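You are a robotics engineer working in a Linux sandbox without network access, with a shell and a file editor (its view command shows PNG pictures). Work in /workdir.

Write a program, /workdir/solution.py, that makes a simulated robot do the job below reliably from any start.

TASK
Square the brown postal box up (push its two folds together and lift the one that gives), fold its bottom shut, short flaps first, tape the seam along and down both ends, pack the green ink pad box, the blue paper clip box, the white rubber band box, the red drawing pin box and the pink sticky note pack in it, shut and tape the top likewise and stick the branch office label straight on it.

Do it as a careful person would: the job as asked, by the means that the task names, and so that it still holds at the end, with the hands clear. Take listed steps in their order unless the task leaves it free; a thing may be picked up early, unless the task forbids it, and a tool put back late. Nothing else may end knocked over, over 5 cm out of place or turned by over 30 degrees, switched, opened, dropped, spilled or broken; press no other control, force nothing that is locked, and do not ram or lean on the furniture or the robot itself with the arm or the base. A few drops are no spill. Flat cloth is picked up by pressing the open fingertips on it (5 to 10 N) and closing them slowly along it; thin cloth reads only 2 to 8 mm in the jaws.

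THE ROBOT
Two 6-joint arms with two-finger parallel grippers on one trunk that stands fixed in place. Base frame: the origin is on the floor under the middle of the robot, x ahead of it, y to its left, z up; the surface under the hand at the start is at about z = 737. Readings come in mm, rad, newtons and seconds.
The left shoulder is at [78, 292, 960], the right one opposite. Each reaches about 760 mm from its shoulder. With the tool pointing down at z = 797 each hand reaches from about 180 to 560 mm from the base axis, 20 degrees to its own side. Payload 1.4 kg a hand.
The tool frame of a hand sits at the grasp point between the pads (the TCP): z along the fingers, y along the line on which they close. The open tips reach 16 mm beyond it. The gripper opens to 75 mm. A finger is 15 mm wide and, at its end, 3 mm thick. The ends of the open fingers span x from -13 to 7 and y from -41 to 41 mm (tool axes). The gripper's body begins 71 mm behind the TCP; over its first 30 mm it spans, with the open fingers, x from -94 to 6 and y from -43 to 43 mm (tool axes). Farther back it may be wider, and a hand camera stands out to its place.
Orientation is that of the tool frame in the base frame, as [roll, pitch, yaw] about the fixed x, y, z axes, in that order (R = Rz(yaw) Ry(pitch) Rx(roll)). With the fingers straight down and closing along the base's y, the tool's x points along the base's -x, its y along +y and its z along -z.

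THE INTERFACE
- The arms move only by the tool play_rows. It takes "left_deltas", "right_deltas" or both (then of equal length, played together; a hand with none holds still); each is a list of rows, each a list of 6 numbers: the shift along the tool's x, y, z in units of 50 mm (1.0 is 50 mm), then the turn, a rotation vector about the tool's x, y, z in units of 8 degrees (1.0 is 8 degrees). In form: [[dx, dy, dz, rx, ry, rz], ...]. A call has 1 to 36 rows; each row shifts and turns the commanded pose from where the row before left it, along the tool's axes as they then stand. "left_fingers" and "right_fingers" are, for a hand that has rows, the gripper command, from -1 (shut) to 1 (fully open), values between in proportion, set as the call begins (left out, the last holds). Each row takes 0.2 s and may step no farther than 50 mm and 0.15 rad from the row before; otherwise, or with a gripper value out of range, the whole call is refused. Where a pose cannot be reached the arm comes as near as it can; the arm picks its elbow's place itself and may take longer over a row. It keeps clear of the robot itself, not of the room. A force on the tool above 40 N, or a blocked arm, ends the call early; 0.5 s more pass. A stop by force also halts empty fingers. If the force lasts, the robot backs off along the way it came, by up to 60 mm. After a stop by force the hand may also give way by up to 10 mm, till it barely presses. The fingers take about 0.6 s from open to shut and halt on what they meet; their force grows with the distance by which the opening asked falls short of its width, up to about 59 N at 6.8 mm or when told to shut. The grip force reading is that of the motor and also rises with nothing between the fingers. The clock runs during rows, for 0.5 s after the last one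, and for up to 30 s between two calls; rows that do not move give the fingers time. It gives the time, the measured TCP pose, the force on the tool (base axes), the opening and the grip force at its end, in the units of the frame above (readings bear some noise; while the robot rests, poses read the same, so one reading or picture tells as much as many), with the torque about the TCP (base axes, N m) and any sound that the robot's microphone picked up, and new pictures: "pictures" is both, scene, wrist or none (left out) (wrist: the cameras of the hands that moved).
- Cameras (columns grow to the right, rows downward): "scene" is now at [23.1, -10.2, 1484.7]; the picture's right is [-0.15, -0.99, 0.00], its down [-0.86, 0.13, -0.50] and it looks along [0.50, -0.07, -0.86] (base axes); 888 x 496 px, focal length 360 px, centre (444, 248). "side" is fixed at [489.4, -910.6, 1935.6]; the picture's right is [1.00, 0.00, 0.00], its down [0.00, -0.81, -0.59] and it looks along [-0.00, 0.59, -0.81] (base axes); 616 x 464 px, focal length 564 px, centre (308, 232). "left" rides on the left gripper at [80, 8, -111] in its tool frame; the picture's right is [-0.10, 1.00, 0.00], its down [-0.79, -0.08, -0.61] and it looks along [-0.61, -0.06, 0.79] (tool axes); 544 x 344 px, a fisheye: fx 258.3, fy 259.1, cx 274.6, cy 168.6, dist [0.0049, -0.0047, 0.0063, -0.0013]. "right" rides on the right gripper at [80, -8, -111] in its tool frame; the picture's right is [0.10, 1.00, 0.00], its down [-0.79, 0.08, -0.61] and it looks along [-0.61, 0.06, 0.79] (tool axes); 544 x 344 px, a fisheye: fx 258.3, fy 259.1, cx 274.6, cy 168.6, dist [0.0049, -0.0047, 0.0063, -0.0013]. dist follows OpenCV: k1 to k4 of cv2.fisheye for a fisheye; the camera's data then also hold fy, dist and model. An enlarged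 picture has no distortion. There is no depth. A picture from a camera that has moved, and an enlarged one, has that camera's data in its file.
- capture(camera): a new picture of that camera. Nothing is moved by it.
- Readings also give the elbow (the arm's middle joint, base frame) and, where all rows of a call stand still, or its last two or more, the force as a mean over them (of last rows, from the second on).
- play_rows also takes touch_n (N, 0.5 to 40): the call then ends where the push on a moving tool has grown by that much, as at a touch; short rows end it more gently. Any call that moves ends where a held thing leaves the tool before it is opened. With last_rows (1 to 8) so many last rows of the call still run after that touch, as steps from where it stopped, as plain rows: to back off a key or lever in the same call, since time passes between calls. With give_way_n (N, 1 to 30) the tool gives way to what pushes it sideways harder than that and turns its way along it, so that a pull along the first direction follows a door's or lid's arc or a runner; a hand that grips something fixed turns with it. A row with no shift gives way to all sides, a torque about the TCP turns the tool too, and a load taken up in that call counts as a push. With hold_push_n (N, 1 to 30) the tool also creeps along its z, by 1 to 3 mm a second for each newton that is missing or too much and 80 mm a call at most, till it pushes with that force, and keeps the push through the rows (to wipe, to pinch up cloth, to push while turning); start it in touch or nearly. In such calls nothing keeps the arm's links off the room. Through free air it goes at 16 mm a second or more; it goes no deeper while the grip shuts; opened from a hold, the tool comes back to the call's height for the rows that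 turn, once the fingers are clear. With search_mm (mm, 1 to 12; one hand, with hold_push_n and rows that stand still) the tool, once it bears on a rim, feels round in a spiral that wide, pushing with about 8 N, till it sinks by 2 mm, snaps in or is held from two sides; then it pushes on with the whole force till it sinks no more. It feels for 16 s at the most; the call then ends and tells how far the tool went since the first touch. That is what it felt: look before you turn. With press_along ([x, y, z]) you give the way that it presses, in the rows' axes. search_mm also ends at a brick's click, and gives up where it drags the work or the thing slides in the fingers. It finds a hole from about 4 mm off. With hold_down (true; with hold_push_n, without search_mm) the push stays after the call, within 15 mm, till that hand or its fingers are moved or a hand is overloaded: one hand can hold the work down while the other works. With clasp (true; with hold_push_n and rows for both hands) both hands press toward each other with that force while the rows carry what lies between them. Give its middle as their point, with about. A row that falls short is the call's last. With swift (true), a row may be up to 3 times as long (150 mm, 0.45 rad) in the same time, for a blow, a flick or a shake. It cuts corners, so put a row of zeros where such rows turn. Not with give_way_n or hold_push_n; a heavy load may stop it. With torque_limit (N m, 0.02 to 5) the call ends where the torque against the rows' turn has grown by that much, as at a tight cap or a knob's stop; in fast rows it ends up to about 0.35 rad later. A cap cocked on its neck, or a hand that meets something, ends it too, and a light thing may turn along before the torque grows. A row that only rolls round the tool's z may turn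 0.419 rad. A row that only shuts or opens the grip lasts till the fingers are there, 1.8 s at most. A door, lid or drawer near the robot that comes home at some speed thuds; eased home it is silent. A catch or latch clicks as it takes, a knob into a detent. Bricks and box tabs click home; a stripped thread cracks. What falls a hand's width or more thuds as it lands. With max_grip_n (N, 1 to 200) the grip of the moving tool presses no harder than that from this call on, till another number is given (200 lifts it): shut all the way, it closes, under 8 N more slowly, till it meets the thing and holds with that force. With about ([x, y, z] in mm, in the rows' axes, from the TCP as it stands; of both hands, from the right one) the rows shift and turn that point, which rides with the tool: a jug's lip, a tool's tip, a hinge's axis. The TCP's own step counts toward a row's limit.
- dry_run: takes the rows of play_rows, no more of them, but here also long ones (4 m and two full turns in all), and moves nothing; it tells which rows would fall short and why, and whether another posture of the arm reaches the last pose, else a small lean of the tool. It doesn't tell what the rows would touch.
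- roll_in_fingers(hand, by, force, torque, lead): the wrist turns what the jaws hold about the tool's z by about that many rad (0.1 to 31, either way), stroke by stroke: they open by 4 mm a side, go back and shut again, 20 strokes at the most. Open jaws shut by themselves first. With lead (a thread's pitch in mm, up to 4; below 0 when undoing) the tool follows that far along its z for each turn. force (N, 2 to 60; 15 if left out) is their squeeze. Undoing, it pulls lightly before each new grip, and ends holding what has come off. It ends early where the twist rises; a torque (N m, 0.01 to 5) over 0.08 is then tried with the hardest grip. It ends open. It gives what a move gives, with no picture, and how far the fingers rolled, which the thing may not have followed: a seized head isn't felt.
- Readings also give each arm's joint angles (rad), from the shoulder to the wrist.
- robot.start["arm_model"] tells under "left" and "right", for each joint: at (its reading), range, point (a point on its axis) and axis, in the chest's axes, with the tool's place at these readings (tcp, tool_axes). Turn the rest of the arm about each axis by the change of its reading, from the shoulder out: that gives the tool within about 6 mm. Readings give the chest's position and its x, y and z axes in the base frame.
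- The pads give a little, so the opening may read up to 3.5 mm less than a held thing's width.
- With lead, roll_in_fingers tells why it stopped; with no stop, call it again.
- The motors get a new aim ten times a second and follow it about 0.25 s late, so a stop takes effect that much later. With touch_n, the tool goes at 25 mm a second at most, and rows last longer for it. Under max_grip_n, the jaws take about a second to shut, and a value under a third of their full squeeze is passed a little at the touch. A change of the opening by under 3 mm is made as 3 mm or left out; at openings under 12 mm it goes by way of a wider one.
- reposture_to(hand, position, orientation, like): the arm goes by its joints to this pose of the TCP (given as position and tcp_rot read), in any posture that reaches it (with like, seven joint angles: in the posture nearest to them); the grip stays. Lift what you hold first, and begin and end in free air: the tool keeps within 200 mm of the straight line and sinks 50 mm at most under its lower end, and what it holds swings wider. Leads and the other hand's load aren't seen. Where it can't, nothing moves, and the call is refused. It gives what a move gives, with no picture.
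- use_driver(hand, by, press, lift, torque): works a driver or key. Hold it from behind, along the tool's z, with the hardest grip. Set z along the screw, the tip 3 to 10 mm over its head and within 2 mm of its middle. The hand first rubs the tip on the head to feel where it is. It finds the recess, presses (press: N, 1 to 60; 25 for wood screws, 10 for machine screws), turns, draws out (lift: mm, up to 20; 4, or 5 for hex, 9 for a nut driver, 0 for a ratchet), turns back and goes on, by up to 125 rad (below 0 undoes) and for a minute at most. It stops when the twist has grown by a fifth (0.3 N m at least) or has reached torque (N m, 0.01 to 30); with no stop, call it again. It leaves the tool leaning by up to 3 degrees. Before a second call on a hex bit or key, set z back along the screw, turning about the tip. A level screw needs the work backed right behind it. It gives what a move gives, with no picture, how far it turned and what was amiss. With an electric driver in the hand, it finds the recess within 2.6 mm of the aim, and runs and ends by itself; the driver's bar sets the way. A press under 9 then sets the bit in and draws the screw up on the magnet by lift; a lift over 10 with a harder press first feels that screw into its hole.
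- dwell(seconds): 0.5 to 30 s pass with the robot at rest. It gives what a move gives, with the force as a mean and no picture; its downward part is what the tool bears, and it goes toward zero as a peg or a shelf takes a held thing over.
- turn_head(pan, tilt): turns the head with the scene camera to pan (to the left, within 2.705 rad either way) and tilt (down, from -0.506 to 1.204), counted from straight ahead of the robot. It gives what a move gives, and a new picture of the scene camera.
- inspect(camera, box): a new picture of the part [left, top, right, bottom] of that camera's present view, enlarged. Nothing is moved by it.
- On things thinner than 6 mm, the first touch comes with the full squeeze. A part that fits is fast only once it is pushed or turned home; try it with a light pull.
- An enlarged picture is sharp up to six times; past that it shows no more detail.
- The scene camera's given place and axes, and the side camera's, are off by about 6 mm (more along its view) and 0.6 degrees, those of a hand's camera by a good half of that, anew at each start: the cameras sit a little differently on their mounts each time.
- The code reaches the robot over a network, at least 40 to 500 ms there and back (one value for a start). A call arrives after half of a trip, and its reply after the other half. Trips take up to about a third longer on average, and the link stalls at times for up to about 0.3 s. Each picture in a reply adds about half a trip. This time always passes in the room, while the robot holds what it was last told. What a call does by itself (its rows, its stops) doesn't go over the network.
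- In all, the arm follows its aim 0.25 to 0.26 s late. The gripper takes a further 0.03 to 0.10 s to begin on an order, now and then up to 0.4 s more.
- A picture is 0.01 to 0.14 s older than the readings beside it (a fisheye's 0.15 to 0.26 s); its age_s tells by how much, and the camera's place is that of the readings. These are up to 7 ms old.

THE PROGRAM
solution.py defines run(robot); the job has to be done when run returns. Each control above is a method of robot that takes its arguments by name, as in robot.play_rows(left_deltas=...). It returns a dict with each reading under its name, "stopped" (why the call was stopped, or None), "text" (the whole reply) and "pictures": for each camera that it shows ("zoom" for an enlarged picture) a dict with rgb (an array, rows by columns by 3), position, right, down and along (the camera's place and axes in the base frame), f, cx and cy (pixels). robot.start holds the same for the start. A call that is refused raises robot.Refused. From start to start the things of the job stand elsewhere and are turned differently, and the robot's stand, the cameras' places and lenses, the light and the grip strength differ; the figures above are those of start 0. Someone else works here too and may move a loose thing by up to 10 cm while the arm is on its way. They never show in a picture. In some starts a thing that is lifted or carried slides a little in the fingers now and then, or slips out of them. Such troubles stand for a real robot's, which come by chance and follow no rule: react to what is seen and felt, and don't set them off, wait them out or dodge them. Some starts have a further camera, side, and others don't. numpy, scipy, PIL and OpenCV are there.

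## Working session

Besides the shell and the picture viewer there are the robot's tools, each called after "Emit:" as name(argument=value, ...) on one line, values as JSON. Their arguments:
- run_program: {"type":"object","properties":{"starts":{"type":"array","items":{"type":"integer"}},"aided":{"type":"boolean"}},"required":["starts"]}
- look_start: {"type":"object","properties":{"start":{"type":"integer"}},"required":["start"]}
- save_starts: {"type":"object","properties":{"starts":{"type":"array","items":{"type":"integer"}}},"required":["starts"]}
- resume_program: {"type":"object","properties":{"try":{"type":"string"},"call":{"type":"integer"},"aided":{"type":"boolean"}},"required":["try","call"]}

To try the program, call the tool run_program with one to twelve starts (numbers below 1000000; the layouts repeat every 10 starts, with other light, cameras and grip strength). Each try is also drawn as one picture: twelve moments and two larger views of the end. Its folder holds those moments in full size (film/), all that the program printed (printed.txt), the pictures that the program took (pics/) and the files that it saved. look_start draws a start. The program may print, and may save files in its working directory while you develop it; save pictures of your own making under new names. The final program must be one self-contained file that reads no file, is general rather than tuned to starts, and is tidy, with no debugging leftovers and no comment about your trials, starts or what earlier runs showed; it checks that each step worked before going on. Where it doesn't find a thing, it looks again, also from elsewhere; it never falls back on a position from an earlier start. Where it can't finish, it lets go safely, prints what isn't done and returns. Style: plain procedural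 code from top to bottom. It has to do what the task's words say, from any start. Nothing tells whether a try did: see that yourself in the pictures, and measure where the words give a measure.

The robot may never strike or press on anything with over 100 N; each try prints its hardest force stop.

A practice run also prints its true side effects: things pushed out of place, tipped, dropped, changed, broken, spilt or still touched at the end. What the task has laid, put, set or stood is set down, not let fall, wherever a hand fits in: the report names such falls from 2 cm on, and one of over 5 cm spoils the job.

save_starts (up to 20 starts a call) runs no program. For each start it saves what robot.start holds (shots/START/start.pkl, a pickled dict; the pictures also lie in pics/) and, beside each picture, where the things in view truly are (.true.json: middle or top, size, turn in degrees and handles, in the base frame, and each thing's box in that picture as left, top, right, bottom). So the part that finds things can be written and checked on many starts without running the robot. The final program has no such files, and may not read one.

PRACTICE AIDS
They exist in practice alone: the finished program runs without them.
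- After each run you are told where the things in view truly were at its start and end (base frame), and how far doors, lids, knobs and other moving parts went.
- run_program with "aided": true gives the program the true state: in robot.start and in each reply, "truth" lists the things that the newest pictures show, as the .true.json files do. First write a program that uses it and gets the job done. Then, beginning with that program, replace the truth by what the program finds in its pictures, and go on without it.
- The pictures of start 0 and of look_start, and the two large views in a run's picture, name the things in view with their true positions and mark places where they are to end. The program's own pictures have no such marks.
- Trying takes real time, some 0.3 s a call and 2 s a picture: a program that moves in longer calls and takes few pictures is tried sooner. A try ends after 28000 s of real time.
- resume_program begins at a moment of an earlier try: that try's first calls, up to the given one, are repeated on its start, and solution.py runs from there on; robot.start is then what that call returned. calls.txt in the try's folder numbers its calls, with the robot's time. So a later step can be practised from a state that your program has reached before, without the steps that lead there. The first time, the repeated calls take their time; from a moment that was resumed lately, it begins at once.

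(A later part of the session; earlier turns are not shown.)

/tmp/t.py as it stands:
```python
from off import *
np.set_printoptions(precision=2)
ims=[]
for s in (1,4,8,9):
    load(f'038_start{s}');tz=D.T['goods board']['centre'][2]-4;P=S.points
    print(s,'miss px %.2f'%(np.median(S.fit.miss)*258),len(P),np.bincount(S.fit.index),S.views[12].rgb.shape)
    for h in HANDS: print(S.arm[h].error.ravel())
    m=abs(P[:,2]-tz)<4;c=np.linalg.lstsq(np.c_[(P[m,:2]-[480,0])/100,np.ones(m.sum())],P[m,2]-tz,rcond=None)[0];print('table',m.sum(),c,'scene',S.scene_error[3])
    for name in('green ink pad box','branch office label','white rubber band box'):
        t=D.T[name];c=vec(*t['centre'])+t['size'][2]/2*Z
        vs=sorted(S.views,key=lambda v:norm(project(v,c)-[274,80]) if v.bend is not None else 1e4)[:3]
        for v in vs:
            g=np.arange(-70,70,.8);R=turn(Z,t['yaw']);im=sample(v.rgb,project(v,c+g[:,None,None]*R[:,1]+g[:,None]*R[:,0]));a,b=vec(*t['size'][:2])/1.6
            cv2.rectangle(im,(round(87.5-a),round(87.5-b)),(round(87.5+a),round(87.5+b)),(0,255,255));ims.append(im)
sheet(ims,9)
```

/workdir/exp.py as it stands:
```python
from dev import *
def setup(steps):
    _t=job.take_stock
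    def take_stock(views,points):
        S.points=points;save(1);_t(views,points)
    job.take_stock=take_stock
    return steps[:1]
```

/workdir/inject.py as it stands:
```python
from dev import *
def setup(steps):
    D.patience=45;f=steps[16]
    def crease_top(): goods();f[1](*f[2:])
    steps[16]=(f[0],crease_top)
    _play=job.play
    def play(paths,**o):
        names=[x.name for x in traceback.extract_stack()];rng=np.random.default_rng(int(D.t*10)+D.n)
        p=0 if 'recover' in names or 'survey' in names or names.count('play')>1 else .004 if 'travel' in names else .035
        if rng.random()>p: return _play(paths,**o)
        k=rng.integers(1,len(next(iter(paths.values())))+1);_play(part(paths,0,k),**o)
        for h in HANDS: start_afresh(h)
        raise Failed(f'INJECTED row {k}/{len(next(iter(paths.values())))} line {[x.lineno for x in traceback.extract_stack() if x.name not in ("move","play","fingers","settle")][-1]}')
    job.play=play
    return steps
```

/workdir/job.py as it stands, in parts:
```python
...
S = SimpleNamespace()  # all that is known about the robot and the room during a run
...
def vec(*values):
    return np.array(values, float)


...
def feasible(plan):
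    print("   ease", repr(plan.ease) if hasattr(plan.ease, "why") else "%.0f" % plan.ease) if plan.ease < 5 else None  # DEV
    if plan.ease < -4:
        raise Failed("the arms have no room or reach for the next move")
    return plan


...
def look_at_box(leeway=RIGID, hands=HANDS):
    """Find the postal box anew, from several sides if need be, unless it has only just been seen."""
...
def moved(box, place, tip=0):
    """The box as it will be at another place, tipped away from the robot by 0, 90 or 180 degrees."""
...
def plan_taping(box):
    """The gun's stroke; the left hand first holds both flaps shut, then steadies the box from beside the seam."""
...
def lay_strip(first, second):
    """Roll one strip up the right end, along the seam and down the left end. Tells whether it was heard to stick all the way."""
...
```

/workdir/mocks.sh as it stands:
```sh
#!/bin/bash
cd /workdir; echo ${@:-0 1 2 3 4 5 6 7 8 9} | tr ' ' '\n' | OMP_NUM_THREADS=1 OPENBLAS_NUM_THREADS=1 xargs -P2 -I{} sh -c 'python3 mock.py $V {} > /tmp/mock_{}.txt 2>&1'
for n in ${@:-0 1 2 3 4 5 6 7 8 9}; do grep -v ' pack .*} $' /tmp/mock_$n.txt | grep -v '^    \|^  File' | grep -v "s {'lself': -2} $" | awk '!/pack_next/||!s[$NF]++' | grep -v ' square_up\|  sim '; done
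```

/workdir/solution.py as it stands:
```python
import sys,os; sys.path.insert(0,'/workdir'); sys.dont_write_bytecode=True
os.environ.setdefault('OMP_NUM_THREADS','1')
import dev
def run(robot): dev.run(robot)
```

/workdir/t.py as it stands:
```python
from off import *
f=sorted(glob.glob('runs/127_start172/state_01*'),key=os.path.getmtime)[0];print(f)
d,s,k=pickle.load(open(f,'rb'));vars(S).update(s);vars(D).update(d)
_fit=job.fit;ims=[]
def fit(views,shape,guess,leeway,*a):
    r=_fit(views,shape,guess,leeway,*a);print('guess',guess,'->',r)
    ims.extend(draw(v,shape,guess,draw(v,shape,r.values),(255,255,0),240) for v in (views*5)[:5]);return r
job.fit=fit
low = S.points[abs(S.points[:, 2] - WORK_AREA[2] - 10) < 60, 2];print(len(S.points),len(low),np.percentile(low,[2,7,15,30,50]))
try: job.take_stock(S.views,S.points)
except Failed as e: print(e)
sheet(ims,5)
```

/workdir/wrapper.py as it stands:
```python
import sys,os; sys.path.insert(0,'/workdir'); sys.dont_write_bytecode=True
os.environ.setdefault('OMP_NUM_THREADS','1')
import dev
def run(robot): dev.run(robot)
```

```bash
cd /workdir && ./ed <<'EOF'
sub('70','    halves, S.untaped = feasible(plan_taping(S.box)).choice, moved(S.box, S.box.place)\n','    halves = feasible(plan_taping(S.box)).choice\n')
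sub('70','    S.strip_laid = lay_strip(*halves)\n','    S.strip_laid, S.stances = lay_strip(*halves), [moved(S.box, S.box.place)]\n')
sub('70','look_at_box(vec(0, 6, 6, 0, 0), others=[S.untaped])','look_at_box(vec(0, 6, 6, 0, 0))')
EOF
grep -n untaped src/*.py dev.py mock.py; sed -i 's/^try: job.take_stock/S.stances=[]\ntry: job.take_stock/' t.py; python3 t.py | cut -c1-200; ./mocks.sh | grep -v "16 crease.*box\|label.*branch"
```

```text
runs/127_start172/state_01_14_t56.4.pkl
619 331 [744.  746.5 751.3 771.9 784. ]
guess [378.  502.  746.5  12. ] -> Fit(values=array([379.5, 509.6, 742.1,  15.2]), support=np.float64(1590.6450666666672), quality=np.float64(0.3768110549589388))
guess [378.  502.  746.5 102. ] -> Fit(values=array([367.3, 485.1, 745.2, 104.2]), support=np.float64(522.9622666666667), quality=np.float64(0.12343072485051924))
guess [273.5 479.6 742.1  12. ] -> Fit(values=array([273.4, 479.1, 745.1,  16.3]), support=np.float64(1488.2402222222222), quality=np.float64(0.39237643543473166))
guess [273.5 479.6 742.1 102. ] -> Fit(values=array([262.5, 465.1, 742.8, 105.2]), support=np.float64(508.4071999999999), quality=np.float64(0.13337797469830345))
guess [378.5 412.3 743.6  12. ] -> Fit(values=array([377.4, 412.5, 744.6,  14.8]), support=np.float64(1028.7521777777777), quality=np.float64(0.2996365566343042))
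guess [378.5 412.3 743.6 102. ] -> Fit(values=array([371.4, 420. , 743.9, 104.2]), support=np.float64(423.05035555555537), quality=np.float64(0.12291623192148757))
guess [289.5 381.1 743.9 -78. ] -> Fit(values=array([282.9, 396.6, 743.5, -75.2]), support=np.float64(474.5159111111113), quality=np.float64(0.13092100551808708))
guess [289.5 381.1 743.9  12. ] -> Fit(values=array([292.7, 392.4, 742.6,  16.5]), support=np.float64(1000.5644888888892), quality=np.float64(0.28364244676830036))
guess [468.8 438.4 743.6  18. ] -> Fit(values=array([467.8, 438.5, 744. ,  16.2]), support=np.float64(1347.8787555555555), quality=np.float64(0.3382286510901689))
guess [468.8 438.4 743.6 108. ] -> Fit(values=array([461.4, 425.3, 742.6, 104.5]), support=np.float64(623.2560222222223), quality=np.float64(0.15871496236772115))
guess [ 510.  -130.   738.5   12. ] -> Fit(values=array([ 510.1, -130.5,  731.8,   13.8]), support=np.float64(2496.7110745117534), quality=np.float64(0.27452355522593413))
guess [ 566.  -290.   738.5   36. ] -> Fit(values=array([ 571.3, -294.7,  732.1,   38.9]), support=np.float64(1146.1471333333334), quality=np.float64(0.5730735666666668))
guess [419.  215.7 734.1   0.    2.    0.    0.    0.    0. ] -> Fit(values=array([438.6, 221.8, 736.7,  14.2,   2. ,   0. ,   0. ,   0. ,   0. ]), support=np.float64(3439.2925555555553), quality=np.f
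   box [439 222  14   2   0   0   0   0] moved [20  6 14] q 0.22  
L 0 [417. -60. 736.  -9.]
  20 turn_for_taping [  6 -87  45] 22s  2rq4-@6
  21 tape_seam [  6 -87  45] 3s  2rq4-@6
L 1 [568. 119. 744.  25.]
  20 turn_for_taping [-67 -69  39] 8s  4rq6+@1
L 2 [469. 143. 748.  14.]
  21 tape_seam [ -9 -70  55] 2s {'arms': -3} 
L 3 [478.  71. 750. -12.]
  20 turn_for_taping [-54  65  93] 15s  4lq6+@8
L 4 [556. 168. 730.  10.]
  2 stand_up [ -94 -106   -2] 15s  1lq4-@0
  3 crease_short_flap [ -94 -106   -2] 5s  4rreach@0
  4 crease_short_flap [ -94 -106   -2] 0s  4rreach@0
  5 fold_near_flap [ -94 -106   -2] 1s  4rreach@0
  7 turn_for_taping [ -44 -120   54] 16s  2tape 3lreach@0
  9 overturn [-21 -66   9] 12s  3rq5-@0
  20 turn_for_taping [-35 -96  53] 15s  4rq6+@1
L 5 [402.  53. 732.   7.]
  2 stand_up [-42 -42 -13] 30s  4r:rob@0
  20 turn_for_taping [ 48 -77  41] 15s  2r:rob@6
  21 tape_seam [ 48 -77  41] 2s  2r:rob@6
L 6 [457. -46. 742.   3.]
L 7 [441. -59. 730. -15.]
  20 turn_for_taping [-12 -17  56] 25s  0r:rob@6
  21 tape_seam [-12 -17  56] 1s  0r:rob@6
L 8 [458. -89. 734. -21.]
  20 turn_for_taping [  0 141  90] 33s  2rq4-@6
  21 tape_seam [  0 141  90] 1s  2rq4-@6
L 9 [ 481. -118.  739.   -4.]
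```

```bash
cd /workdir && cp inject.py exp.py && cp wrapper.py solution.py && cat i.sh s.sh
```

```text
#!/bin/bash
# i.sh n : compact troubles of the last n runs
for d in $(ls -d /workdir/runs/*/ | sort -V | tail -${1:-1}); do echo "#### $(basename $d)"
awk '/== [0-9]+ /{s=$0;sub(/.*== /,"",s);split(s,a," ");st=a[1]"@"a[4]} /Trouble/{m=$0;sub(/.*Trouble with [^:]*: /,"",m);sub(/\(the readings.*/,"",m);sub(/INJECTED row/,"INJ",m);m=substr(m,1,70); if($0~/letting go/)print st,"LETGO",m} /^[0-9]+   in /{w=$0;sub(/ +in /," ",w);gsub(/ (move|play)/,"",w);print st,w,"->",m} /GAVE|Error|== end/{s=$0;sub(/.*== end/,"end",s);print s}' $d/out.txt; done
#!/bin/bash
# s.sh n [context]: troubles of the last n runs
for d in $(ls -d /workdir/runs/*/ | sort -V | tail -${1:-1}); do echo "#### $(basename $d) $(grep -o '== [0-9a-z]* .*call [0-9]*' $d/out.txt | awk '{printf "%s:%s ", $2, $NF}' | sed 's/\b\(0\|4\|6\|1[2-5]\|17\|19\):[0-9]* //g') lifts $(grep -c 'offset span' $d/out.txt)"
grep -B${2:-0} 'Trouble\|TEXT\|   in \|GAVE\|Error' $d/out.txt | grep -v '^--\|STOPPED\|raise \|~~' | sed 's/ [bflr]b=[89][09]//g;s/array//g;s/  */ /g;s/ w=90//;s/Trouble with/!!/;s/; the commanded pose.*//;s/(the readings.*//' | cut -c1-170; done
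```

Emit:
run_program(starts=[156,159,166,170,172,173,174,175], aided=true)

```text
start 156: the program ran to its end; ended at 1846 s after 653 calls; force stops 0; side effects: none; picture: runs/128_start156/film.png
truly, at the start (base frame, mm): green ink pad box middle [482.0, 236.0, 760.0], turned 87.0 degrees; brown postal box inside top [413.0, 27.0, 819.0], turned -87.0 degrees; blue paper clip box middle [592.0, 231.0, 762.0], turned 87.0 degrees; white rubber band box middle [418.0, 329.0, 764.0], turned 87.0 degrees; red drawing pin box middle [600.0, 321.0, 763.0], turned 87.0 degrees; pink sticky note pack middle [512.0, 325.0, 765.0], turned 87.0 degrees; branch office label middle [492.0, -503.0, 816.0], turned -90.0 degrees; brown postal box back bottom flap middle [377.0, -125.0, 752.0], turned to 0.0 degrees (shut 90.0, open 0.0); brown postal box front bottom flap middle [369.0, 25.0, 743.0], turned to 0.0 degrees (shut 90.0, open 0.0); brown postal box left bottom flap middle [371.0, 60.0, 749.0], turned to 0.0 degrees (shut 90.0, open 0.0); brown postal box right bottom flap middle [383.0, -160.0, 745.0], turned to -0.0 degrees (shut 90.0, open 0.0); brown postal box back wall middle [461.0, -120.0, 752.0], turned to 178.0 degrees (shut 90.0, open 0.0); brown postal box left wall middle [451.0, 64.0, 749.0], turned to 2.0 degrees (shut 90.0, open 0.0); brown postal box right wall middle [463.0, -156.0, 745.0], turned to 2.0 degrees (shut 90.0, open 0.0); brown postal box back top flap middle [545.0, -116.0, 752.0], turned to 0.0 degrees (shut 90.0, open 0.0); brown postal box front top flap middle [537.0, 34.0, 743.0], turned to 0.0 degrees (shut 90.0, open 0.0)
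truly, at the end (base frame, mm): brown postal box middle [531.0, 38.0, 788.0], turned -37.0 degrees; green ink pad box middle [462.0, -46.0, 759.0], turned 53.0 degrees; brown postal box inside top [485.0, -23.0, 749.0], turned -37.0 degrees; blue paper clip box middle [545.0, -42.0, 789.0], turned 52.0 degrees; white rubber band box middle [503.0, 3.0, 761.0], turned 53.0 degrees; red drawing pin box middle [558.0, -40.0, 762.0], turned 48.0 degrees; pink sticky note pack middle [519.0, -91.0, 764.0], turned 55.0 degrees; branch office label middle [505.0, 3.0, 836.0], turned 52.0 degrees; brown postal box back top flap middle [461.0, -53.0, 834.0], turned to 90.1 degrees (shut 90.0, open 0.0); brown postal box left top flap middle [426.0, 22.0, 830.0], turned to 89.8 degrees (shut 90.0, open 0.0); brown postal box front top flap middle [508.0, 8.0, 834.0], turned to 89.8 degrees (shut 90.0, open 0.0); brown postal box right top flap middle [543.0, -67.0, 830.0], turned to 89.8 degrees (shut 90.0, open 0.0); brown postal box back wall middle [438.0, -84.0, 788.0], turned to 90.1 degrees (shut 90.0, open 0.0); brown postal box left wall middle [396.0, 45.0, 788.0], turned to 89.9 degrees (shut 90.0, open 0.0); brown postal box right wall middle [574.0, -91.0, 788.0], turned to 89.9 degrees (shut 90.0, open 0.0); brown postal box back bottom flap middle [461.0, -53.0, 743.0], turned to 90.0 degrees (shut 90.0, open 0.0)
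truly, parts that move: brown postal box back bottom flap turns from 90 (shut) to 0 (open) degrees: 0 at the start, -13.7 to 90.3 on the way, 90 at the end; brown postal box front bottom flap turns from 90 (shut) to 0 (open) degrees: 0 at the start, -1.4 to 90.3 on the way, 90 at the end; brown postal box left bottom flap turns from 90 (shut) to 0 (open) degrees: 0 at the start, 0 to 109.2 on the way, 89.7 at the end; brown postal box right bottom flap turns from 90 (shut) to 0 (open) degrees: -0 at the start, -0 to 114.5 on the way, 89.7 at the end; brown postal box back wall turns from 90 (shut) to 0 (open) degrees: 178 at the start, 45 to 178 on the way, 90.1 at the end; brown postal box left wall turns from 90 (shut) to 0 (open) degrees: 2 at the start, 2 to 135 on the way, 89.9 at the end; brown postal box right wall turns from 90 (shut) to 0 (open) degrees: 2 at the start, 2 to 135 on the way, 89.9 at the end; brown postal box back top flap turns from 90 (shut) to 0 (open) degrees: 0 at the start, -2.8 to 90.3 on the way, 90.1 at the end

start 159: the program ran to its end; ended at 1679 s after 630 calls; force stops 0; side effects: none; picture: runs/128_start159/film.png
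truly, at the start (base frame, mm): green ink pad box middle [562.0, 263.0, 750.0], turned -100.0 degrees; brown postal box inside top [446.0, -40.0, 810.0], turned -94.0 degrees; blue paper clip box middle [453.0, 282.0, 752.0], turned -100.0 degrees; white rubber band box middle [614.0, 163.0, 754.0], turned -100.0 degrees; red drawing pin box middle [434.0, 194.0, 753.0], turned -100.0 degrees; pink sticky note pack middle [521.0, 179.0, 755.0], turned -100.0 degrees; branch office label middle [451.0, -566.0, 807.0], turned -80.0 degrees; brown postal box back bottom flap middle [393.0, -187.0, 742.0], turned to 0.0 degrees (shut 90.0, open 0.0); brown postal box front bottom flap middle [402.0, -37.0, 733.0], turned to 0.0 degrees (shut 90.0, open 0.0); brown postal box right bottom flap middle [394.0, -222.0, 736.0], turned to -0.0 degrees (shut 90.0, open 0.0); brown postal box left bottom flap middle [408.0, -3.0, 740.0], turned to 0.0 degrees (shut 90.0, open 0.0); brown postal box back wall middle [476.0, -192.0, 742.0], turned to 178.0 degrees (shut 90.0, open 0.0); brown postal box right wall middle [474.0, -228.0, 736.0], turned to 2.0 degrees (shut 90.0, open 0.0); brown postal box left wall middle [488.0, -8.0, 740.0], turned to 2.0 degrees (shut 90.0, open 0.0); brown postal box back top flap middle [560.0, -198.0, 742.0], turned to 0.0 degrees (shut 90.0, open 0.0); brown postal box front top flap middle [570.0, -48.0, 733.0], turned to 0.0 degrees (shut 90.0, open 0.0)
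truly, at the end (base frame, mm): brown postal box middle [566.0, -20.0, 779.0], turned -61.0 degrees; green ink pad box middle [545.0, -94.0, 779.0], turned -152.0 degrees; brown postal box inside top [499.0, -57.0, 739.0], turned -61.0 degrees; blue paper clip box middle [476.0, -73.0, 750.0], turned -151.0 degrees; white rubber band box middle [557.0, -97.0, 754.0], turned -159.0 degrees; red drawing pin box middle [525.0, -29.0, 751.0], turned -151.0 degrees; pink sticky note pack middle [502.0, -134.0, 755.0], turned -150.0 degrees; branch office label middle [529.0, -44.0, 826.0], turned 28.0 degrees; brown postal box left top flap middle [463.0, 6.0, 821.0], turned to 89.8 degrees (shut 90.0, open 0.0); brown postal box back top flap middle [466.0, -77.0, 824.0], turned to 90.2 degrees (shut 90.0, open 0.0); brown postal box front top flap middle [533.0, -39.0, 824.0], turned to 90.2 degrees (shut 90.0, open 0.0); brown postal box left wall middle [445.0, 40.0, 779.0], turned to 89.7 degrees (shut 90.0, open 0.0); brown postal box right top flap middle [536.0, -122.0, 821.0], turned to 89.8 degrees (shut 90.0, open 0.0); brown postal box back wall middle [433.0, -96.0, 779.0], turned to 90.3 degrees (shut 90.0, open 0.0); brown postal box left bottom flap middle [463.0, 6.0, 737.0], turned to 89.7 degrees (shut 90.0, open 0.0); brown postal box back bottom flap middle [466.0, -77.0, 733.0], turned to 90.0 degrees (shut 90.0, open 0.0)
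truly, parts that move: brown postal box back bottom flap turns from 90 (shut) to 0 (open) degrees: 0 at the start, -12.4 to 90.3 on the way, 90 at the end; brown postal box front bottom flap turns from 90 (shut) to 0 (open) degrees: 0 at the start, -1.7 to 90.3 on the way, 90 at the end; brown postal box right bottom flap turns from 90 (shut) to 0 (open) degrees: -0 at the start, -0 to 109.4 on the way, 89.7 at the end; brown postal box left bottom flap turns from 90 (shut) to 0 (open) degrees: 0 at the start, -0.4 to 109.2 on the way, 89.7 at the end; brown postal box back wall turns from 90 (shut) to 0 (open) degrees: 178 at the start, 45 to 178 on the way, 90.3 at the end; brown postal box right wall turns from 90 (shut) to 0 (open) degrees: 2 at the start, 2 to 135 on the way, 89.7 at the end; brown postal box left wall turns from 90 (shut) to 0 (open) degrees: 2 at the start, 2 to 135 on the way, 89.7 at the end; brown postal box back top flap turns from 90 (shut) to 0 (open) degrees: 0 at the start, -1.8 to 90.3 on the way, 90.2 at the end

start 166: the program ran to its end; ended at 1943 s after 745 calls; force stops 0; side effects: none; picture: runs/128_start166/film.png
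truly, at the start (base frame, mm): brown postal box middle [453.0, 29.0, 751.0], turned -87.0 degrees; green ink pad box middle [482.0, 236.0, 768.0], turned 87.0 degrees; brown postal box inside top [413.0, 27.0, 827.0], turned -87.0 degrees; blue paper clip box middle [592.0, 231.0, 770.0], turned 87.0 degrees; white rubber band box middle [418.0, 329.0, 772.0], turned 87.0 degrees; red drawing pin box middle [600.0, 321.0, 771.0], turned 87.0 degrees; pink sticky note pack middle [512.0, 325.0, 773.0], turned 87.0 degrees; branch office label middle [492.0, -503.0, 824.0], turned -90.0 degrees; brown postal box back bottom flap middle [377.0, -125.0, 760.0], turned to 0.0 degrees (shut 90.0, open 0.0); brown postal box left bottom flap middle [371.0, 60.0, 757.0], turned to 0.0 degrees (shut 90.0, open 0.0); brown postal box right bottom flap middle [383.0, -160.0, 753.0], turned to -0.0 degrees (shut 90.0, open 0.0); goods board middle [506.0, 280.0, 753.0], turned 87.0 degrees; brown postal box front bottom flap middle [369.0, 25.0, 751.0], turned to 0.0 degrees (shut 90.0, open 0.0); brown postal box left wall middle [451.0, 64.0, 757.0], turned to 2.0 degrees (shut 90.0, open 0.0); brown postal box back wall middle [461.0, -120.0, 760.0], turned to 178.0 degrees (shut 90.0, open 0.0); brown postal box right wall middle [463.0, -156.0, 753.0], turned to 2.0 degrees (shut 90.0, open 0.0)
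truly, at the end (base frame, mm): brown postal box middle [534.0, -13.0, 796.0], turned -35.0 degrees; green ink pad box middle [467.0, -101.0, 767.0], turned 56.0 degrees; brown postal box inside top [490.0, -76.0, 757.0], turned -35.0 degrees; blue paper clip box middle [553.0, -93.0, 797.0], turned 55.0 degrees; white rubber band box middle [506.0, -50.0, 769.0], turned 55.0 degrees; red drawing pin box middle [561.0, -88.0, 770.0], turned 54.0 degrees; pink sticky note pack middle [524.0, -147.0, 772.0], turned 56.0 degrees; branch office label middle [511.0, -52.0, 844.0], turned 55.0 degrees; brown postal box left top flap middle [430.0, -34.0, 838.0], turned to 89.7 degrees (shut 90.0, open 0.0); brown postal box back top flap middle [468.0, -108.0, 842.0], turned to 90.1 degrees (shut 90.0, open 0.0); brown postal box front top flap middle [512.0, -44.0, 842.0], turned to 89.8 degrees (shut 90.0, open 0.0); brown postal box right top flap middle [550.0, -118.0, 838.0], turned to 89.7 degrees (shut 90.0, open 0.0); brown postal box left wall middle [398.0, -12.0, 796.0], turned to 89.7 degrees (shut 90.0, open 0.0); brown postal box back wall middle [446.0, -139.0, 796.0], turned to 90.3 degrees (shut 90.0, open 0.0); brown postal box left bottom flap middle [430.0, -34.0, 754.0], turned to 89.7 degrees (shut 90.0, open 0.0); brown postal box right wall middle [582.0, -140.0, 796.0], turned to 89.7 degrees (shut 90.0, open 0.0)
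truly, parts that move: brown postal box back bottom flap turns from 90 (shut) to 0 (open) degrees: 0 at the start, -13.3 to 90.3 on the way, 90 at the end; brown postal box left bottom flap turns from 90 (shut) to 0 (open) degrees: 0 at the start, 0 to 111.5 on the way, 89.7 at the end; brown postal box right bottom flap turns from 90 (shut) to 0 (open) degrees: -0 at the start, -0 to 123.4 on the way, 89.7 at the end; brown postal box front bottom flap turns from 90 (shut) to 0 (open) degrees: 0 at the start, -3 to 90.3 on the way, 90 at the end; brown postal box left wall turns from 90 (shut) to 0 (open) degrees: 2 at the start, 2 to 135 on the way, 89.7 at the end; brown postal box back wall turns from 90 (shut) to 0 (open) degrees: 178 at the start, 45 to 178 on the way, 90.3 at the end; brown postal box right wall turns from 90 (shut) to 0 (open) degrees: 2 at the start, 2 to 135 on the way, 89.7 at the end; brown postal box back top flap turns from 90 (shut) to 0 (open) degrees: 0 at the start, -11 to 90.3 on the way, 90.1 at the end

start 170: the program ran to its end; ended at 1846 s after 635 calls; force stops 0; side effects: none; picture: runs/128_start170/film.png
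truly, at the start (base frame, mm): green ink pad box middle [494.0, 313.0, 763.0], turned -99.0 degrees; brown postal box inside top [389.0, 20.0, 822.0], turned -99.0 degrees; blue paper clip box middle [385.0, 330.0, 765.0], turned -99.0 degrees; white rubber band box middle [547.0, 213.0, 767.0], turned -99.0 degrees; red drawing pin box middle [367.0, 242.0, 766.0], turned -99.0 degrees; pink sticky note pack middle [454.0, 228.0, 768.0], turned -99.0 degrees; branch office label middle [359.0, -502.0, 819.0], turned -75.0 degrees; brown postal box back bottom flap middle [323.0, -121.0, 755.0], turned to 0.0 degrees (shut 90.0, open 0.0); brown postal box back wall middle [405.0, -134.0, 755.0], turned to 178.0 degrees (shut 90.0, open 0.0); brown postal box front bottom flap middle [345.0, 27.0, 746.0], turned to 0.0 degrees (shut 90.0, open 0.0); brown postal box left bottom flap middle [355.0, 61.0, 752.0], turned to 0.0 degrees (shut 90.0, open 0.0); goods board middle [465.0, 272.0, 748.0], turned -99.0 degrees; brown postal box left wall middle [434.0, 49.0, 752.0], turned to 2.0 degrees (shut 90.0, open 0.0); brown postal box back top flap middle [488.0, -147.0, 755.0], turned to 0.0 degrees (shut 90.0, open 0.0); brown postal box front top flap middle [511.0, 1.0, 746.0], turned to 0.0 degrees (shut 90.0, open 0.0); brown postal box left top flap middle [513.0, 37.0, 752.0], turned to 0.0 degrees (shut 90.0, open 0.0)
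truly, at the end (base frame, mm): brown postal box middle [490.0, -50.0, 791.0], turned -48.0 degrees; green ink pad box middle [489.0, -126.0, 792.0], turned -138.0 degrees; brown postal box inside top [433.0, -101.0, 752.0], turned -48.0 degrees; blue paper clip box middle [412.0, -122.0, 762.0], turned -137.0 degrees; white rubber band box middle [503.0, -128.0, 766.0], turned -142.0 degrees; red drawing pin box middle [452.0, -76.0, 763.0], turned -138.0 degrees; pink sticky note pack middle [456.0, -180.0, 767.0], turned -140.0 degrees; branch office label middle [456.0, -79.0, 839.0], turned 42.0 degrees; brown postal box back top flap middle [405.0, -128.0, 837.0], turned to 90.1 degrees (shut 90.0, open 0.0); brown postal box left top flap middle [384.0, -47.0, 833.0], turned to 89.8 degrees (shut 90.0, open 0.0); brown postal box front top flap middle [462.0, -76.0, 837.0], turned to 90.2 degrees (shut 90.0, open 0.0); brown postal box right top flap middle [482.0, -157.0, 833.0], turned to 89.8 degrees (shut 90.0, open 0.0); brown postal box left wall middle [358.0, -19.0, 791.0], turned to 89.5 degrees (shut 90.0, open 0.0); brown postal box back wall middle [376.0, -154.0, 791.0], turned to 90.5 degrees (shut 90.0, open 0.0); brown postal box right wall middle [508.0, -185.0, 791.0], turned to 89.5 degrees (shut 90.0, open 0.0); brown postal box left bottom flap middle [384.0, -47.0, 749.0], turned to 89.7 degrees (shut 90.0, open 0.0)
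truly, parts that move: brown postal box back bottom flap turns from 90 (shut) to 0 (open) degrees: 0 at the start, -14 to 90.3 on the way, 90 at the end; brown postal box back wall turns from 90 (shut) to 0 (open) degrees: 178 at the start, 45 to 178 on the way, 90.5 at the end; brown postal box front bottom flap turns from 90 (shut) to 0 (open) degrees: 0 at the start, -2.7 to 90.3 on the way, 90 at the end; brown postal box left bottom flap turns from 90 (shut) to 0 (open) degrees: 0 at the start, -0.3 to 114.1 on the way, 89.7 at the end; brown postal box left wall turns from 90 (shut) to 0 (open) degrees: 2 at the start, 2 to 135 on the way, 89.5 at the end; brown postal box back top flap turns from 90 (shut) to 0 (open) degrees: 0 at the start, -1.3 to 90.3 on the way, 90.1 at the end; brown postal box front top flap turns from 90 (shut) to 0 (open) degrees: 0 at the start, -12.2 to 90.3 on the way, 90.2 at the end; brown postal box left top flap turns from 90 (shut) to 0 (open) degrees: 0 at the start, 0 to 112.5 on the way, 89.8 at the end

start 172: the program ran to its end; ended at 2000 s after 632 calls; force stops 0; side effects: none; picture: runs/128_start172/film.png
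truly, at the start (base frame, mm): green ink pad box middle [392.0, 503.0, 752.0], turned -75.0 degrees; brown postal box inside top [412.0, 206.0, 811.0], turned -76.0 degrees; blue paper clip box middle [286.0, 475.0, 754.0], turned -75.0 degrees; white rubber band box middle [481.0, 433.0, 756.0], turned -75.0 degrees; red drawing pin box middle [305.0, 387.0, 755.0], turned -75.0 degrees; pink sticky note pack middle [390.0, 409.0, 757.0], turned -75.0 degrees; branch office label middle [580.0, -300.0, 808.0], turned -52.0 degrees; brown postal box back bottom flap middle [405.0, 50.0, 744.0], turned to 0.0 degrees (shut 90.0, open 0.0); brown postal box right bottom flap middle [417.0, 16.0, 737.0], turned to -0.0 degrees (shut 90.0, open 0.0); brown postal box front bottom flap middle [369.0, 195.0, 734.0], turned to 0.0 degrees (shut 90.0, open 0.0); goods board middle [382.0, 454.0, 737.0], turned -75.0 degrees; brown postal box back wall middle [486.0, 70.0, 744.0], turned to 178.0 degrees (shut 90.0, open 0.0); brown postal box left bottom flap middle [364.0, 230.0, 741.0], turned to 0.0 degrees (shut 90.0, open 0.0); brown postal box right wall middle [495.0, 35.0, 737.0], turned to 2.0 degrees (shut 90.0, open 0.0); brown postal box left wall middle [442.0, 249.0, 741.0], turned to 2.0 degrees (shut 90.0, open 0.0); brown postal box left top flap middle [519.0, 269.0, 741.0], turned to 0.0 degrees (shut 90.0, open 0.0)
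truly, at the end (base frame, mm): brown postal box middle [518.0, 109.0, 780.0], turned -24.0 degrees; brown postal box inside top [487.0, 39.0, 741.0], turned -24.0 degrees; blue paper clip box middle [478.0, 9.0, 751.0], turned -114.0 degrees; white rubber band box middle [558.0, 39.0, 755.0], turned -114.0 degrees; red drawing pin box middle [494.0, 73.0, 752.0], turned -114.0 degrees; pink sticky note pack middle [535.0, -21.0, 756.0], turned -113.0 degrees; branch office label middle [503.0, 71.0, 828.0], turned 65.0 degrees; brown postal box back top flap middle [472.0, 3.0, 826.0], turned to 90.2 degrees (shut 90.0, open 0.0); brown postal box left top flap middle [420.0, 69.0, 822.0], turned to 89.9 degrees (shut 90.0, open 0.0); brown postal box front top flap middle [503.0, 74.0, 826.0], turned to 90.2 degrees (shut 90.0, open 0.0); brown postal box right top flap middle [554.0, 9.0, 822.0], turned to 89.9 degrees (shut 90.0, open 0.0); brown postal box back wall middle [456.0, -32.0, 780.0], turned to 90.5 degrees (shut 90.0, open 0.0); brown postal box left wall middle [385.0, 84.0, 780.0], turned to 89.5 degrees (shut 90.0, open 0.0); brown postal box left bottom flap middle [420.0, 69.0, 738.0], turned to 89.7 degrees (shut 90.0, open 0.0); brown postal box back bottom flap middle [472.0, 3.0, 734.0], turned to 90.0 degrees (shut 90.0, open 0.0); brown postal box right wall middle [589.0, -7.0, 780.0], turned to 89.5 degrees (shut 90.0, open 0.0)
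truly, parts that move: brown postal box back bottom flap turns from 90 (shut) to 0 (open) degrees: 0 at the start, -8.1 to 90.3 on the way, 90 at the end; brown postal box right bottom flap turns from 90 (shut) to 0 (open) degrees: -0 at the start, -0 to 109.3 on the way, 89.7 at the end; brown postal box front bottom flap turns from 90 (shut) to 0 (open) degrees: 0 at the start, -0.7 to 90.3 on the way, 90 at the end; brown postal box back wall turns from 90 (shut) to 0 (open) degrees: 178 at the start, 45 to 178 on the way, 90.5 at the end; brown postal box left bottom flap turns from 90 (shut) to 0 (open) degrees: 0 at the start, 0 to 118.2 on the way, 89.7 at the end; brown postal box right wall turns from 90 (shut) to 0 (open) degrees: 2 at the start, 2 to 135 on the way, 89.5 at the end; brown postal box left wall turns from 90 (shut) to 0 (open) degrees: 2 at the start, 2 to 135 on the way, 89.5 at the end; brown postal box left top flap turns from 90 (shut) to 0 (open) degrees: 0 at the start, 0 to 118.8 on the way, 89.9 at the end

start 173: the program ran to its end; ended at 1743 s after 605 calls; force stops 0; side effects: none; picture: runs/128_start173/film.png
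truly, at the start (base frame, mm): green ink pad box middle [517.0, 435.0, 758.0], turned -92.0 degrees; brown postal box inside top [455.0, 153.0, 818.0], turned -102.0 degrees; blue paper clip box middle [407.0, 438.0, 760.0], turned -92.0 degrees; white rubber band box middle [582.0, 343.0, 762.0], turned -92.0 degrees; red drawing pin box middle [400.0, 348.0, 761.0], turned -92.0 degrees; pink sticky note pack middle [488.0, 345.0, 763.0], turned -92.0 degrees; branch office label middle [406.0, -366.0, 814.0], turned -100.0 degrees; brown postal box back bottom flap middle [381.0, 16.0, 750.0], turned to 0.0 degrees (shut 90.0, open 0.0); brown postal box right bottom flap middle [377.0, -19.0, 743.0], turned to -0.0 degrees (shut 90.0, open 0.0); brown postal box back wall middle [463.0, -2.0, 750.0], turned to 178.0 degrees (shut 90.0, open 0.0); brown postal box front bottom flap middle [412.0, 163.0, 741.0], turned to 0.0 degrees (shut 90.0, open 0.0); brown postal box left bottom flap middle [423.0, 196.0, 747.0], turned to 0.0 degrees (shut 90.0, open 0.0); brown postal box back top flap middle [545.0, -19.0, 750.0], turned to 0.0 degrees (shut 90.0, open 0.0); red tape gun middle [464.0, -211.0, 768.0], turned -3.0 degrees; brown postal box left wall middle [501.0, 179.0, 747.0], turned to 2.0 degrees (shut 90.0, open 0.0); brown postal box front top flap middle [576.0, 128.0, 741.0], turned to 0.0 degrees (shut 90.0, open 0.0)
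truly, at the end (base frame, mm): brown postal box middle [494.0, 163.0, 787.0], turned -32.0 degrees; green ink pad box middle [520.0, 91.0, 787.0], turned -131.0 degrees; brown postal box inside top [454.0, 98.0, 747.0], turned -32.0 degrees; blue paper clip box middle [448.0, 61.0, 758.0], turned -116.0 degrees; white rubber band box middle [533.0, 93.0, 761.0], turned -128.0 degrees; red drawing pin box middle [463.0, 121.0, 758.0], turned -114.0 degrees; pink sticky note pack middle [509.0, 31.0, 762.0], turned -125.0 degrees; branch office label middle [406.0, -366.0, 814.0], turned -100.0 degrees; brown postal box back top flap middle [428.0, 57.0, 857.0], turned to 50.4 degrees (shut 90.0, open 0.0); brown postal box right top flap middle [516.0, 58.0, 830.0], turned to 87.1 degrees (shut 90.0, open 0.0); brown postal box right wall middle [548.0, 38.0, 787.0], turned to 89.8 degrees (shut 90.0, open 0.0); brown postal box left top flap middle [391.0, 137.0, 830.0], turned to 86.9 degrees (shut 90.0, open 0.0); brown postal box back wall middle [413.0, 32.0, 787.0], turned to 90.2 degrees (shut 90.0, open 0.0); brown postal box front top flap middle [481.0, 141.0, 860.0], turned to 42.1 degrees (shut 90.0, open 0.0); brown postal box left wall middle [359.0, 157.0, 787.0], turned to 89.8 degrees (shut 90.0, open 0.0); brown postal box right bottom flap middle [516.0, 58.0, 745.0], turned to 89.7 degrees (shut 90.0, open 0.0)
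truly, parts that move: brown postal box back bottom flap turns from 90 (shut) to 0 (open) degrees: 0 at the start, -7.2 to 90.3 on the way, 90 at the end; brown postal box right bottom flap turns from 90 (shut) to 0 (open) degrees: -0 at the start, -0 to 109.2 on the way, 89.7 at the end; brown postal box back wall turns from 90 (shut) to 0 (open) degrees: 178 at the start, 77.2 to 178 on the way, 90.2 at the end; brown postal box front bottom flap turns from 90 (shut) to 0 (open) degrees: 0 at the start, -0.5 to 90.3 on the way, 90 at the end; brown postal box left bottom flap turns from 90 (shut) to 0 (open) degrees: 0 at the start, 0 to 110.2 on the way, 89.7 at the end; brown postal box back top flap turns from 90 (shut) to 0 (open) degrees: 0 at the start, -1.5 to 90.3 on the way, 50.4 at the end; brown postal box left wall turns from 90 (shut) to 0 (open) degrees: 2 at the start, 2 to 135 on the way, 89.8 at the end; brown postal box front top flap turns from 90 (shut) to 0 (open) degrees: 0 at the start, -1 to 79.6 on the way, 42.1 at the end

start 174: the program ran to its end; ended at 2130 s after 824 calls; force stops 1, the hardest at 40 N; side effects: none; picture: runs/128_start174/film.png
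truly, at the start (base frame, mm): green ink pad box middle [468.0, 528.0, 769.0], turned -76.0 degrees; brown postal box inside top [504.0, 235.0, 828.0], turned -80.0 degrees; blue paper clip box middle [361.0, 502.0, 771.0], turned -76.0 degrees; white rubber band box middle [555.0, 457.0, 773.0], turned -76.0 degrees; red drawing pin box middle [378.0, 414.0, 772.0], turned -76.0 degrees; pink sticky note pack middle [463.0, 435.0, 774.0], turned -76.0 degrees; branch office label middle [691.0, -254.0, 825.0], turned -83.0 degrees; brown postal box back bottom flap middle [485.0, 80.0, 761.0], turned to 0.0 degrees (shut 90.0, open 0.0); brown postal box right bottom flap middle [495.0, 46.0, 754.0], turned to -0.0 degrees (shut 90.0, open 0.0); brown postal box front bottom flap middle [461.0, 228.0, 752.0], turned to 0.0 degrees (shut 90.0, open 0.0); brown postal box left bottom flap middle [459.0, 263.0, 758.0], turned to 0.0 degrees (shut 90.0, open 0.0); brown postal box back wall middle [568.0, 94.0, 761.0], turned to 178.0 degrees (shut 90.0, open 0.0); goods board middle [457.0, 480.0, 754.0], turned -76.0 degrees; brown postal box left wall middle [537.0, 277.0, 758.0], turned to 2.0 degrees (shut 90.0, open 0.0); red tape gun middle [603.0, -110.0, 779.0], turned 15.0 degrees; brown postal box back top flap middle [651.0, 108.0, 761.0], turned to 0.0 degrees (shut 90.0, open 0.0)
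truly, at the end (base frame, mm): brown postal box middle [546.0, 168.0, 797.0], turned -23.0 degrees; green ink pad box middle [578.0, 96.0, 798.0], turned -113.0 degrees; brown postal box inside top [517.0, 97.0, 758.0], turned -23.0 degrees; blue paper clip box middle [506.0, 68.0, 768.0], turned -113.0 degrees; white rubber band box middle [588.0, 100.0, 772.0], turned -116.0 degrees; red drawing pin box middle [523.0, 126.0, 769.0], turned -113.0 degrees; pink sticky note pack middle [567.0, 37.0, 773.0], turned -111.0 degrees; branch office label middle [537.0, 129.0, 845.0], turned -111.0 degrees; brown postal box left top flap middle [449.0, 125.0, 839.0], turned to 89.9 degrees (shut 90.0, open 0.0); brown postal box back top flap middle [502.0, 61.0, 843.0], turned to 90.2 degrees (shut 90.0, open 0.0); brown postal box front top flap middle [532.0, 133.0, 843.0], turned to 90.2 degrees (shut 90.0, open 0.0); brown postal box back wall middle [487.0, 26.0, 797.0], turned to 90.1 degrees (shut 90.0, open 0.0); brown postal box left wall middle [413.0, 140.0, 797.0], turned to 89.9 degrees (shut 90.0, open 0.0); brown postal box right top flap middle [585.0, 69.0, 839.0], turned to 89.9 degrees (shut 90.0, open 0.0); brown postal box left bottom flap middle [449.0, 125.0, 755.0], turned to 89.7 degrees (shut 90.0, open 0.0); brown postal box back bottom flap middle [502.0, 61.0, 752.0], turned to 90.0 degrees (shut 90.0, open 0.0)
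truly, parts that move: brown postal box back bottom flap turns from 90 (shut) to 0 (open) degrees: 0 at the start, -12 to 90.3 on the way, 90 at the end; brown postal box right bottom flap turns from 90 (shut) to 0 (open) degrees: -0 at the start, -0 to 114.9 on the way, 89.7 at the end; brown postal box front bottom flap turns from 90 (shut) to 0 (open) degrees: 0 at the start, -1.2 to 90.3 on the way, 90 at the end; brown postal box left bottom flap turns from 90 (shut) to 0 (open) degrees: 0 at the start, 0 to 109.7 on the way, 89.7 at the end; brown postal box back wall turns from 90 (shut) to 0 (open) degrees: 178 at the start, 45 to 178 on the way, 90.1 at the end; brown postal box left wall turns from 90 (shut) to 0 (open) degrees: 2 at the start, 2 to 135 on the way, 89.9 at the end; brown postal box back top flap turns from 90 (shut) to 0 (open) degrees: 0 at the start, -1.7 to 90.3 on the way, 90.2 at the end; brown postal box front top flap turns from 90 (shut) to 0 (open) degrees: 0 at the start, -0.2 to 90.3 on the way, 90.2 at the end

start 175: the program ran to its end; ended at 1642 s after 633 calls; force stops 0; side effects: none; picture: runs/128_start175/film.png
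truly, at the start (base frame, mm): brown postal box middle [392.0, 127.0, 747.0], turned -83.0 degrees; green ink pad box middle [379.0, 445.0, 764.0], turned -88.0 degrees; brown postal box inside top [353.0, 123.0, 824.0], turned -83.0 degrees; blue paper clip box middle [269.0, 441.0, 766.0], turned -88.0 degrees; white rubber band box middle [450.0, 357.0, 768.0], turned -88.0 degrees; red drawing pin box middle [268.0, 351.0, 767.0], turned -88.0 degrees; pink sticky note pack middle [356.0, 354.0, 769.0], turned -88.0 degrees; branch office label middle [471.0, -401.0, 821.0], turned -57.0 degrees; brown postal box back bottom flap middle [326.0, -31.0, 756.0], turned to 0.0 degrees (shut 90.0, open 0.0); goods board middle [358.0, 399.0, 749.0], turned -88.0 degrees; brown postal box front bottom flap middle [309.0, 118.0, 747.0], turned to 0.0 degrees (shut 90.0, open 0.0); brown postal box back wall middle [409.0, -22.0, 756.0], turned to 178.0 degrees (shut 90.0, open 0.0); brown postal box left bottom flap middle [309.0, 153.0, 754.0], turned to 0.0 degrees (shut 90.0, open 0.0); brown postal box left wall middle [388.0, 162.0, 754.0], turned to 2.0 degrees (shut 90.0, open 0.0); brown postal box back top flap middle [493.0, -12.0, 756.0], turned to 0.0 degrees (shut 90.0, open 0.0); brown postal box front top flap middle [476.0, 137.0, 747.0], turned to 0.0 degrees (shut 90.0, open 0.0)
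truly, at the end (base frame, mm): brown postal box middle [499.0, 132.0, 793.0], turned -23.0 degrees; green ink pad box middle [533.0, 64.0, 794.0], turned -114.0 degrees; blue paper clip box middle [459.0, 35.0, 764.0], turned -113.0 degrees; white rubber band box middle [539.0, 68.0, 768.0], turned -116.0 degrees; red drawing pin box middle [474.0, 96.0, 765.0], turned -113.0 degrees; pink sticky note pack middle [518.0, 5.0, 769.0], turned -112.0 degrees; branch office label middle [489.0, 90.0, 840.0], turned 65.0 degrees; brown postal box back top flap middle [454.0, 26.0, 838.0], turned to 90.2 degrees (shut 90.0, open 0.0); brown postal box left top flap middle [401.0, 90.0, 835.0], turned to 89.9 degrees (shut 90.0, open 0.0); brown postal box front top flap middle [484.0, 97.0, 838.0], turned to 90.2 degrees (shut 90.0, open 0.0); brown postal box right top flap middle [537.0, 33.0, 835.0], turned to 89.9 degrees (shut 90.0, open 0.0); brown postal box back wall middle [439.0, -9.0, 793.0], turned to 90.0 degrees (shut 90.0, open 0.0); brown postal box left wall middle [366.0, 105.0, 793.0], turned to 90.0 degrees (shut 90.0, open 0.0); brown postal box left bottom flap middle [401.0, 90.0, 751.0], turned to 89.7 degrees (shut 90.0, open 0.0); brown postal box back bottom flap middle [454.0, 26.0, 747.0], turned to 90.0 degrees (shut 90.0, open 0.0); brown postal box right wall middle [572.0, 18.0, 793.0], turned to 90.0 degrees (shut 90.0, open 0.0)
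truly, parts that move: brown postal box back bottom flap turns from 90 (shut) to 0 (open) degrees: 0 at the start, -14.2 to 90.3 on the way, 90 at the end; brown postal box front bottom flap turns from 90 (shut) to 0 (open) degrees: 0 at the start, -2.5 to 90.3 on the way, 90 at the end; brown postal box back wall turns from 90 (shut) to 0 (open) degrees: 178 at the start, 45 to 178 on the way, 90 at the end; brown postal box left bottom flap turns from 90 (shut) to 0 (open) degrees: 0 at the start, -0.4 to 115.5 on the way, 89.7 at the end; brown postal box left wall turns from 90 (shut) to 0 (open) degrees: 2 at the start, 2 to 135 on the way, 90 at the end; brown postal box back top flap turns from 90 (shut) to 0 (open) degrees: 0 at the start, -1.4 to 90.3 on the way, 90.2 at the end; brown postal box front top flap turns from 90 (shut) to 0 (open) degrees: 0 at the start, -0.6 to 90.3 on the way, 90.2 at the end; brown postal box left top flap turns from 90 (shut) to 0 (open) degrees: 0 at the start, 0 to 114.2 on the way, 89.9 at the end
```

```bash
cd /workdir && ./i.sh 8 | grep -v "INJ " | cut -c1-170; ./i.sh 8 | grep -c "INJ "; tail -40 runs/128_start173/out.txt | cut -c1-200
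```

```text
#### 128_start156
end call 651 t 1841.8
#### 128_start159
end call 628 t 1675.1
#### 128_start166
3@51 85 crease_short_flap -> the short flap did not fold.
3@51 104 crease_short_flap -> the short flap did not fold.
5@136 157 fold_near_flap shut_near_flap -> the near flap did not go down.
12@357 364 pack_next put_in reach_for -> the red drawing pin box has been moved.
end call 743 t 1939.5
#### 128_start170
8@182 186 tape_seam use_gun take_gun reach_for -> the tape gun has been moved.
end call 633 t 1842.1
#### 128_start172
end call 630 t 1994.9
#### 128_start173
11@220 229 pack_next put_in -> stopped in row 5 (left hand): the held thing left the tool; the comman
15@333 343 pack_next put_in -> stopped in row 5 (left hand): the held thing left the tool; the comman
15@333 356 pack_next put_in reach_for -> the green ink pad box has been moved.
21@521 530 tape_seam use_gun lay_strip look_from travel -> stopped in row 28 (right hand): the held thing left the tool; the comm
21@521 539 tape_seam use_gun look_for -> the tape gun was not found.
21@521 548 tape_seam use_gun look_for -> the tape gun was not found.
21@521 557 tape_seam use_gun look_for -> the tape gun was not found.
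21@521 566 tape_seam use_gun look_for -> the tape gun was not found.
21@521 575 tape_seam use_gun look_for -> the tape gun was not found.
21@521 584 tape_seam use_gun look_for -> the tape gun was not found.
21@521 593 tape_seam use_gun look_for -> the tape gun was not found.
21@521 602 tape_seam use_gun look_for -> the tape gun was not found.
GAVE UP
#### 128_start174
1@14 60 square_up fold_past_square -> stopped in row 11 (right hand): the force on the tool passed its limit
11@351 355 pack_next put_in reach_for -> the pink sticky note pack has been moved.
end call 822 t 2127.7
#### 128_start175
15@371 378 pack_next put_in reach_for -> the green ink pad box has been moved.
end call 631 t 1639.2
83
507 trouble [ 5.1 -1.1  1.6] yaw+3.7 w=89 lb=89 rb=89 lt=86 rt=87 | 
   box [479  84  54  90  51  42  87  87] moved [6 6 4] q 0.31  511    true [-3.   0.1  1.6] yaw-0.2 w=89 lb=89 bt=50 ft=42 lt=86 rt=87
   box [479  85  54  90  51  42  87  87] moved [1 0 0] q 0.26  514    true [-3.7  0.4  1.6] yaw+0.3 w=89 bt=50 ft=42 lt=86 rt=87
   span 5.6   span 3.5   span 3.1   span 3.2519 carried [-12.6  -5.9   1.6] yaw+12.2 w=89 lb=89 bt=50 lt=86 rt=87 | l[-5 -1 -3]F[ 5 -6  0] r[1 2 3]F[-4  5  2] 
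   box [478  72  66  90  51  42  87  87] moved [0 0 0] q 0.32  522    true [-2.4  0.4  1.6] yaw-0.0 w=89 lb=89 bt=50 ft=42 lt=86 rt=87
== 21 tape_seam call 521 t 1551.7
   find tape  [ 551.2 -144.7  733.3   78.1] m 0.56 q 0.25
   stays [-0.2 -2.7 -0.9 -0.2] q 0.26
   find branc [ 409.6 -366.8  743.1  -10.1] m 0.76 q 0.54
   gun gap 21.8
530 STOPPED stopped in row 28 (right hand): the held thing left the tool; the commanded pose is now the measured one
Trouble with taping the top: stopped in row 28 (right hand): the held thing left the tool; the commanded pose is now the measured one.
530   in tape_seam use_gun lay_strip look_from travel play play
531 trouble [13.4 32.3  1.5] yaw-8.5 w=89 bb=90 lb=89 bt=50 ft=42 lt=86 rt=87 | 
Trouble with taping the top: the tape gun was not found.
539   in tape_seam use_gun look_for
540 trouble [13.3 32.3  1.6] yaw-8.6 w=89 rb=89 bt=50 ft=42 lt=86 rt=87 | 
Trouble with taping the top: the tape gun was not found.
548   in tape_seam use_gun look_for
549 trouble [13.3 32.3  1.6] yaw-8.6 w=89 rb=89 bt=50 ft=42 lt=86 rt=87 | 
Trouble with taping the top: the tape gun was not found.
557   in tape_seam use_gun look_for
558 trouble [13.3 32.3  1.6] yaw-8.6 w=89 rb=89 bt=50 ft=42 lt=86 rt=87 | 
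Trouble with taping the top: the tape gun was not found.
566   in tape_seam use_gun look_for
567 trouble [13.3 32.3  1.6] yaw-8.6 w=89 rb=89 bt=50 ft=42 lt=86 rt=87 | 
Trouble with taping the top: the tape gun was not found.
575   in tape_seam use_gun look_for
576 trouble [13.3 32.3  1.6] yaw-8.6 w=89 rb=89 bt=50 ft=42 lt=86 rt=87 | 
Trouble with taping the top: the tape gun was not found.
584   in tape_seam use_gun look_for
585 trouble [13.3 32.3  1.6] yaw-8.6 w=89 rb=89 bt=50 ft=42 lt=86 rt=87 | 
Trouble with taping the top: the tape gun was not found.
593   in tape_seam use_gun look_for
594 trouble [13.3 32.3  1.6] yaw-8.6 w=89 rb=89 bt=50 ft=42 lt=86 rt=87 | 
Trouble with taping the top: the tape gun was not found.
602   in tape_seam use_gun look_for
603 trouble [13.3 32.3  1.6] yaw-8.6 w=89 rb=89 bt=50 ft=42 lt=86 rt=87 | 
GAVE UP
heard 178:r 180:rrr 185:rrr 186:rr 187:snap 530:thud
```

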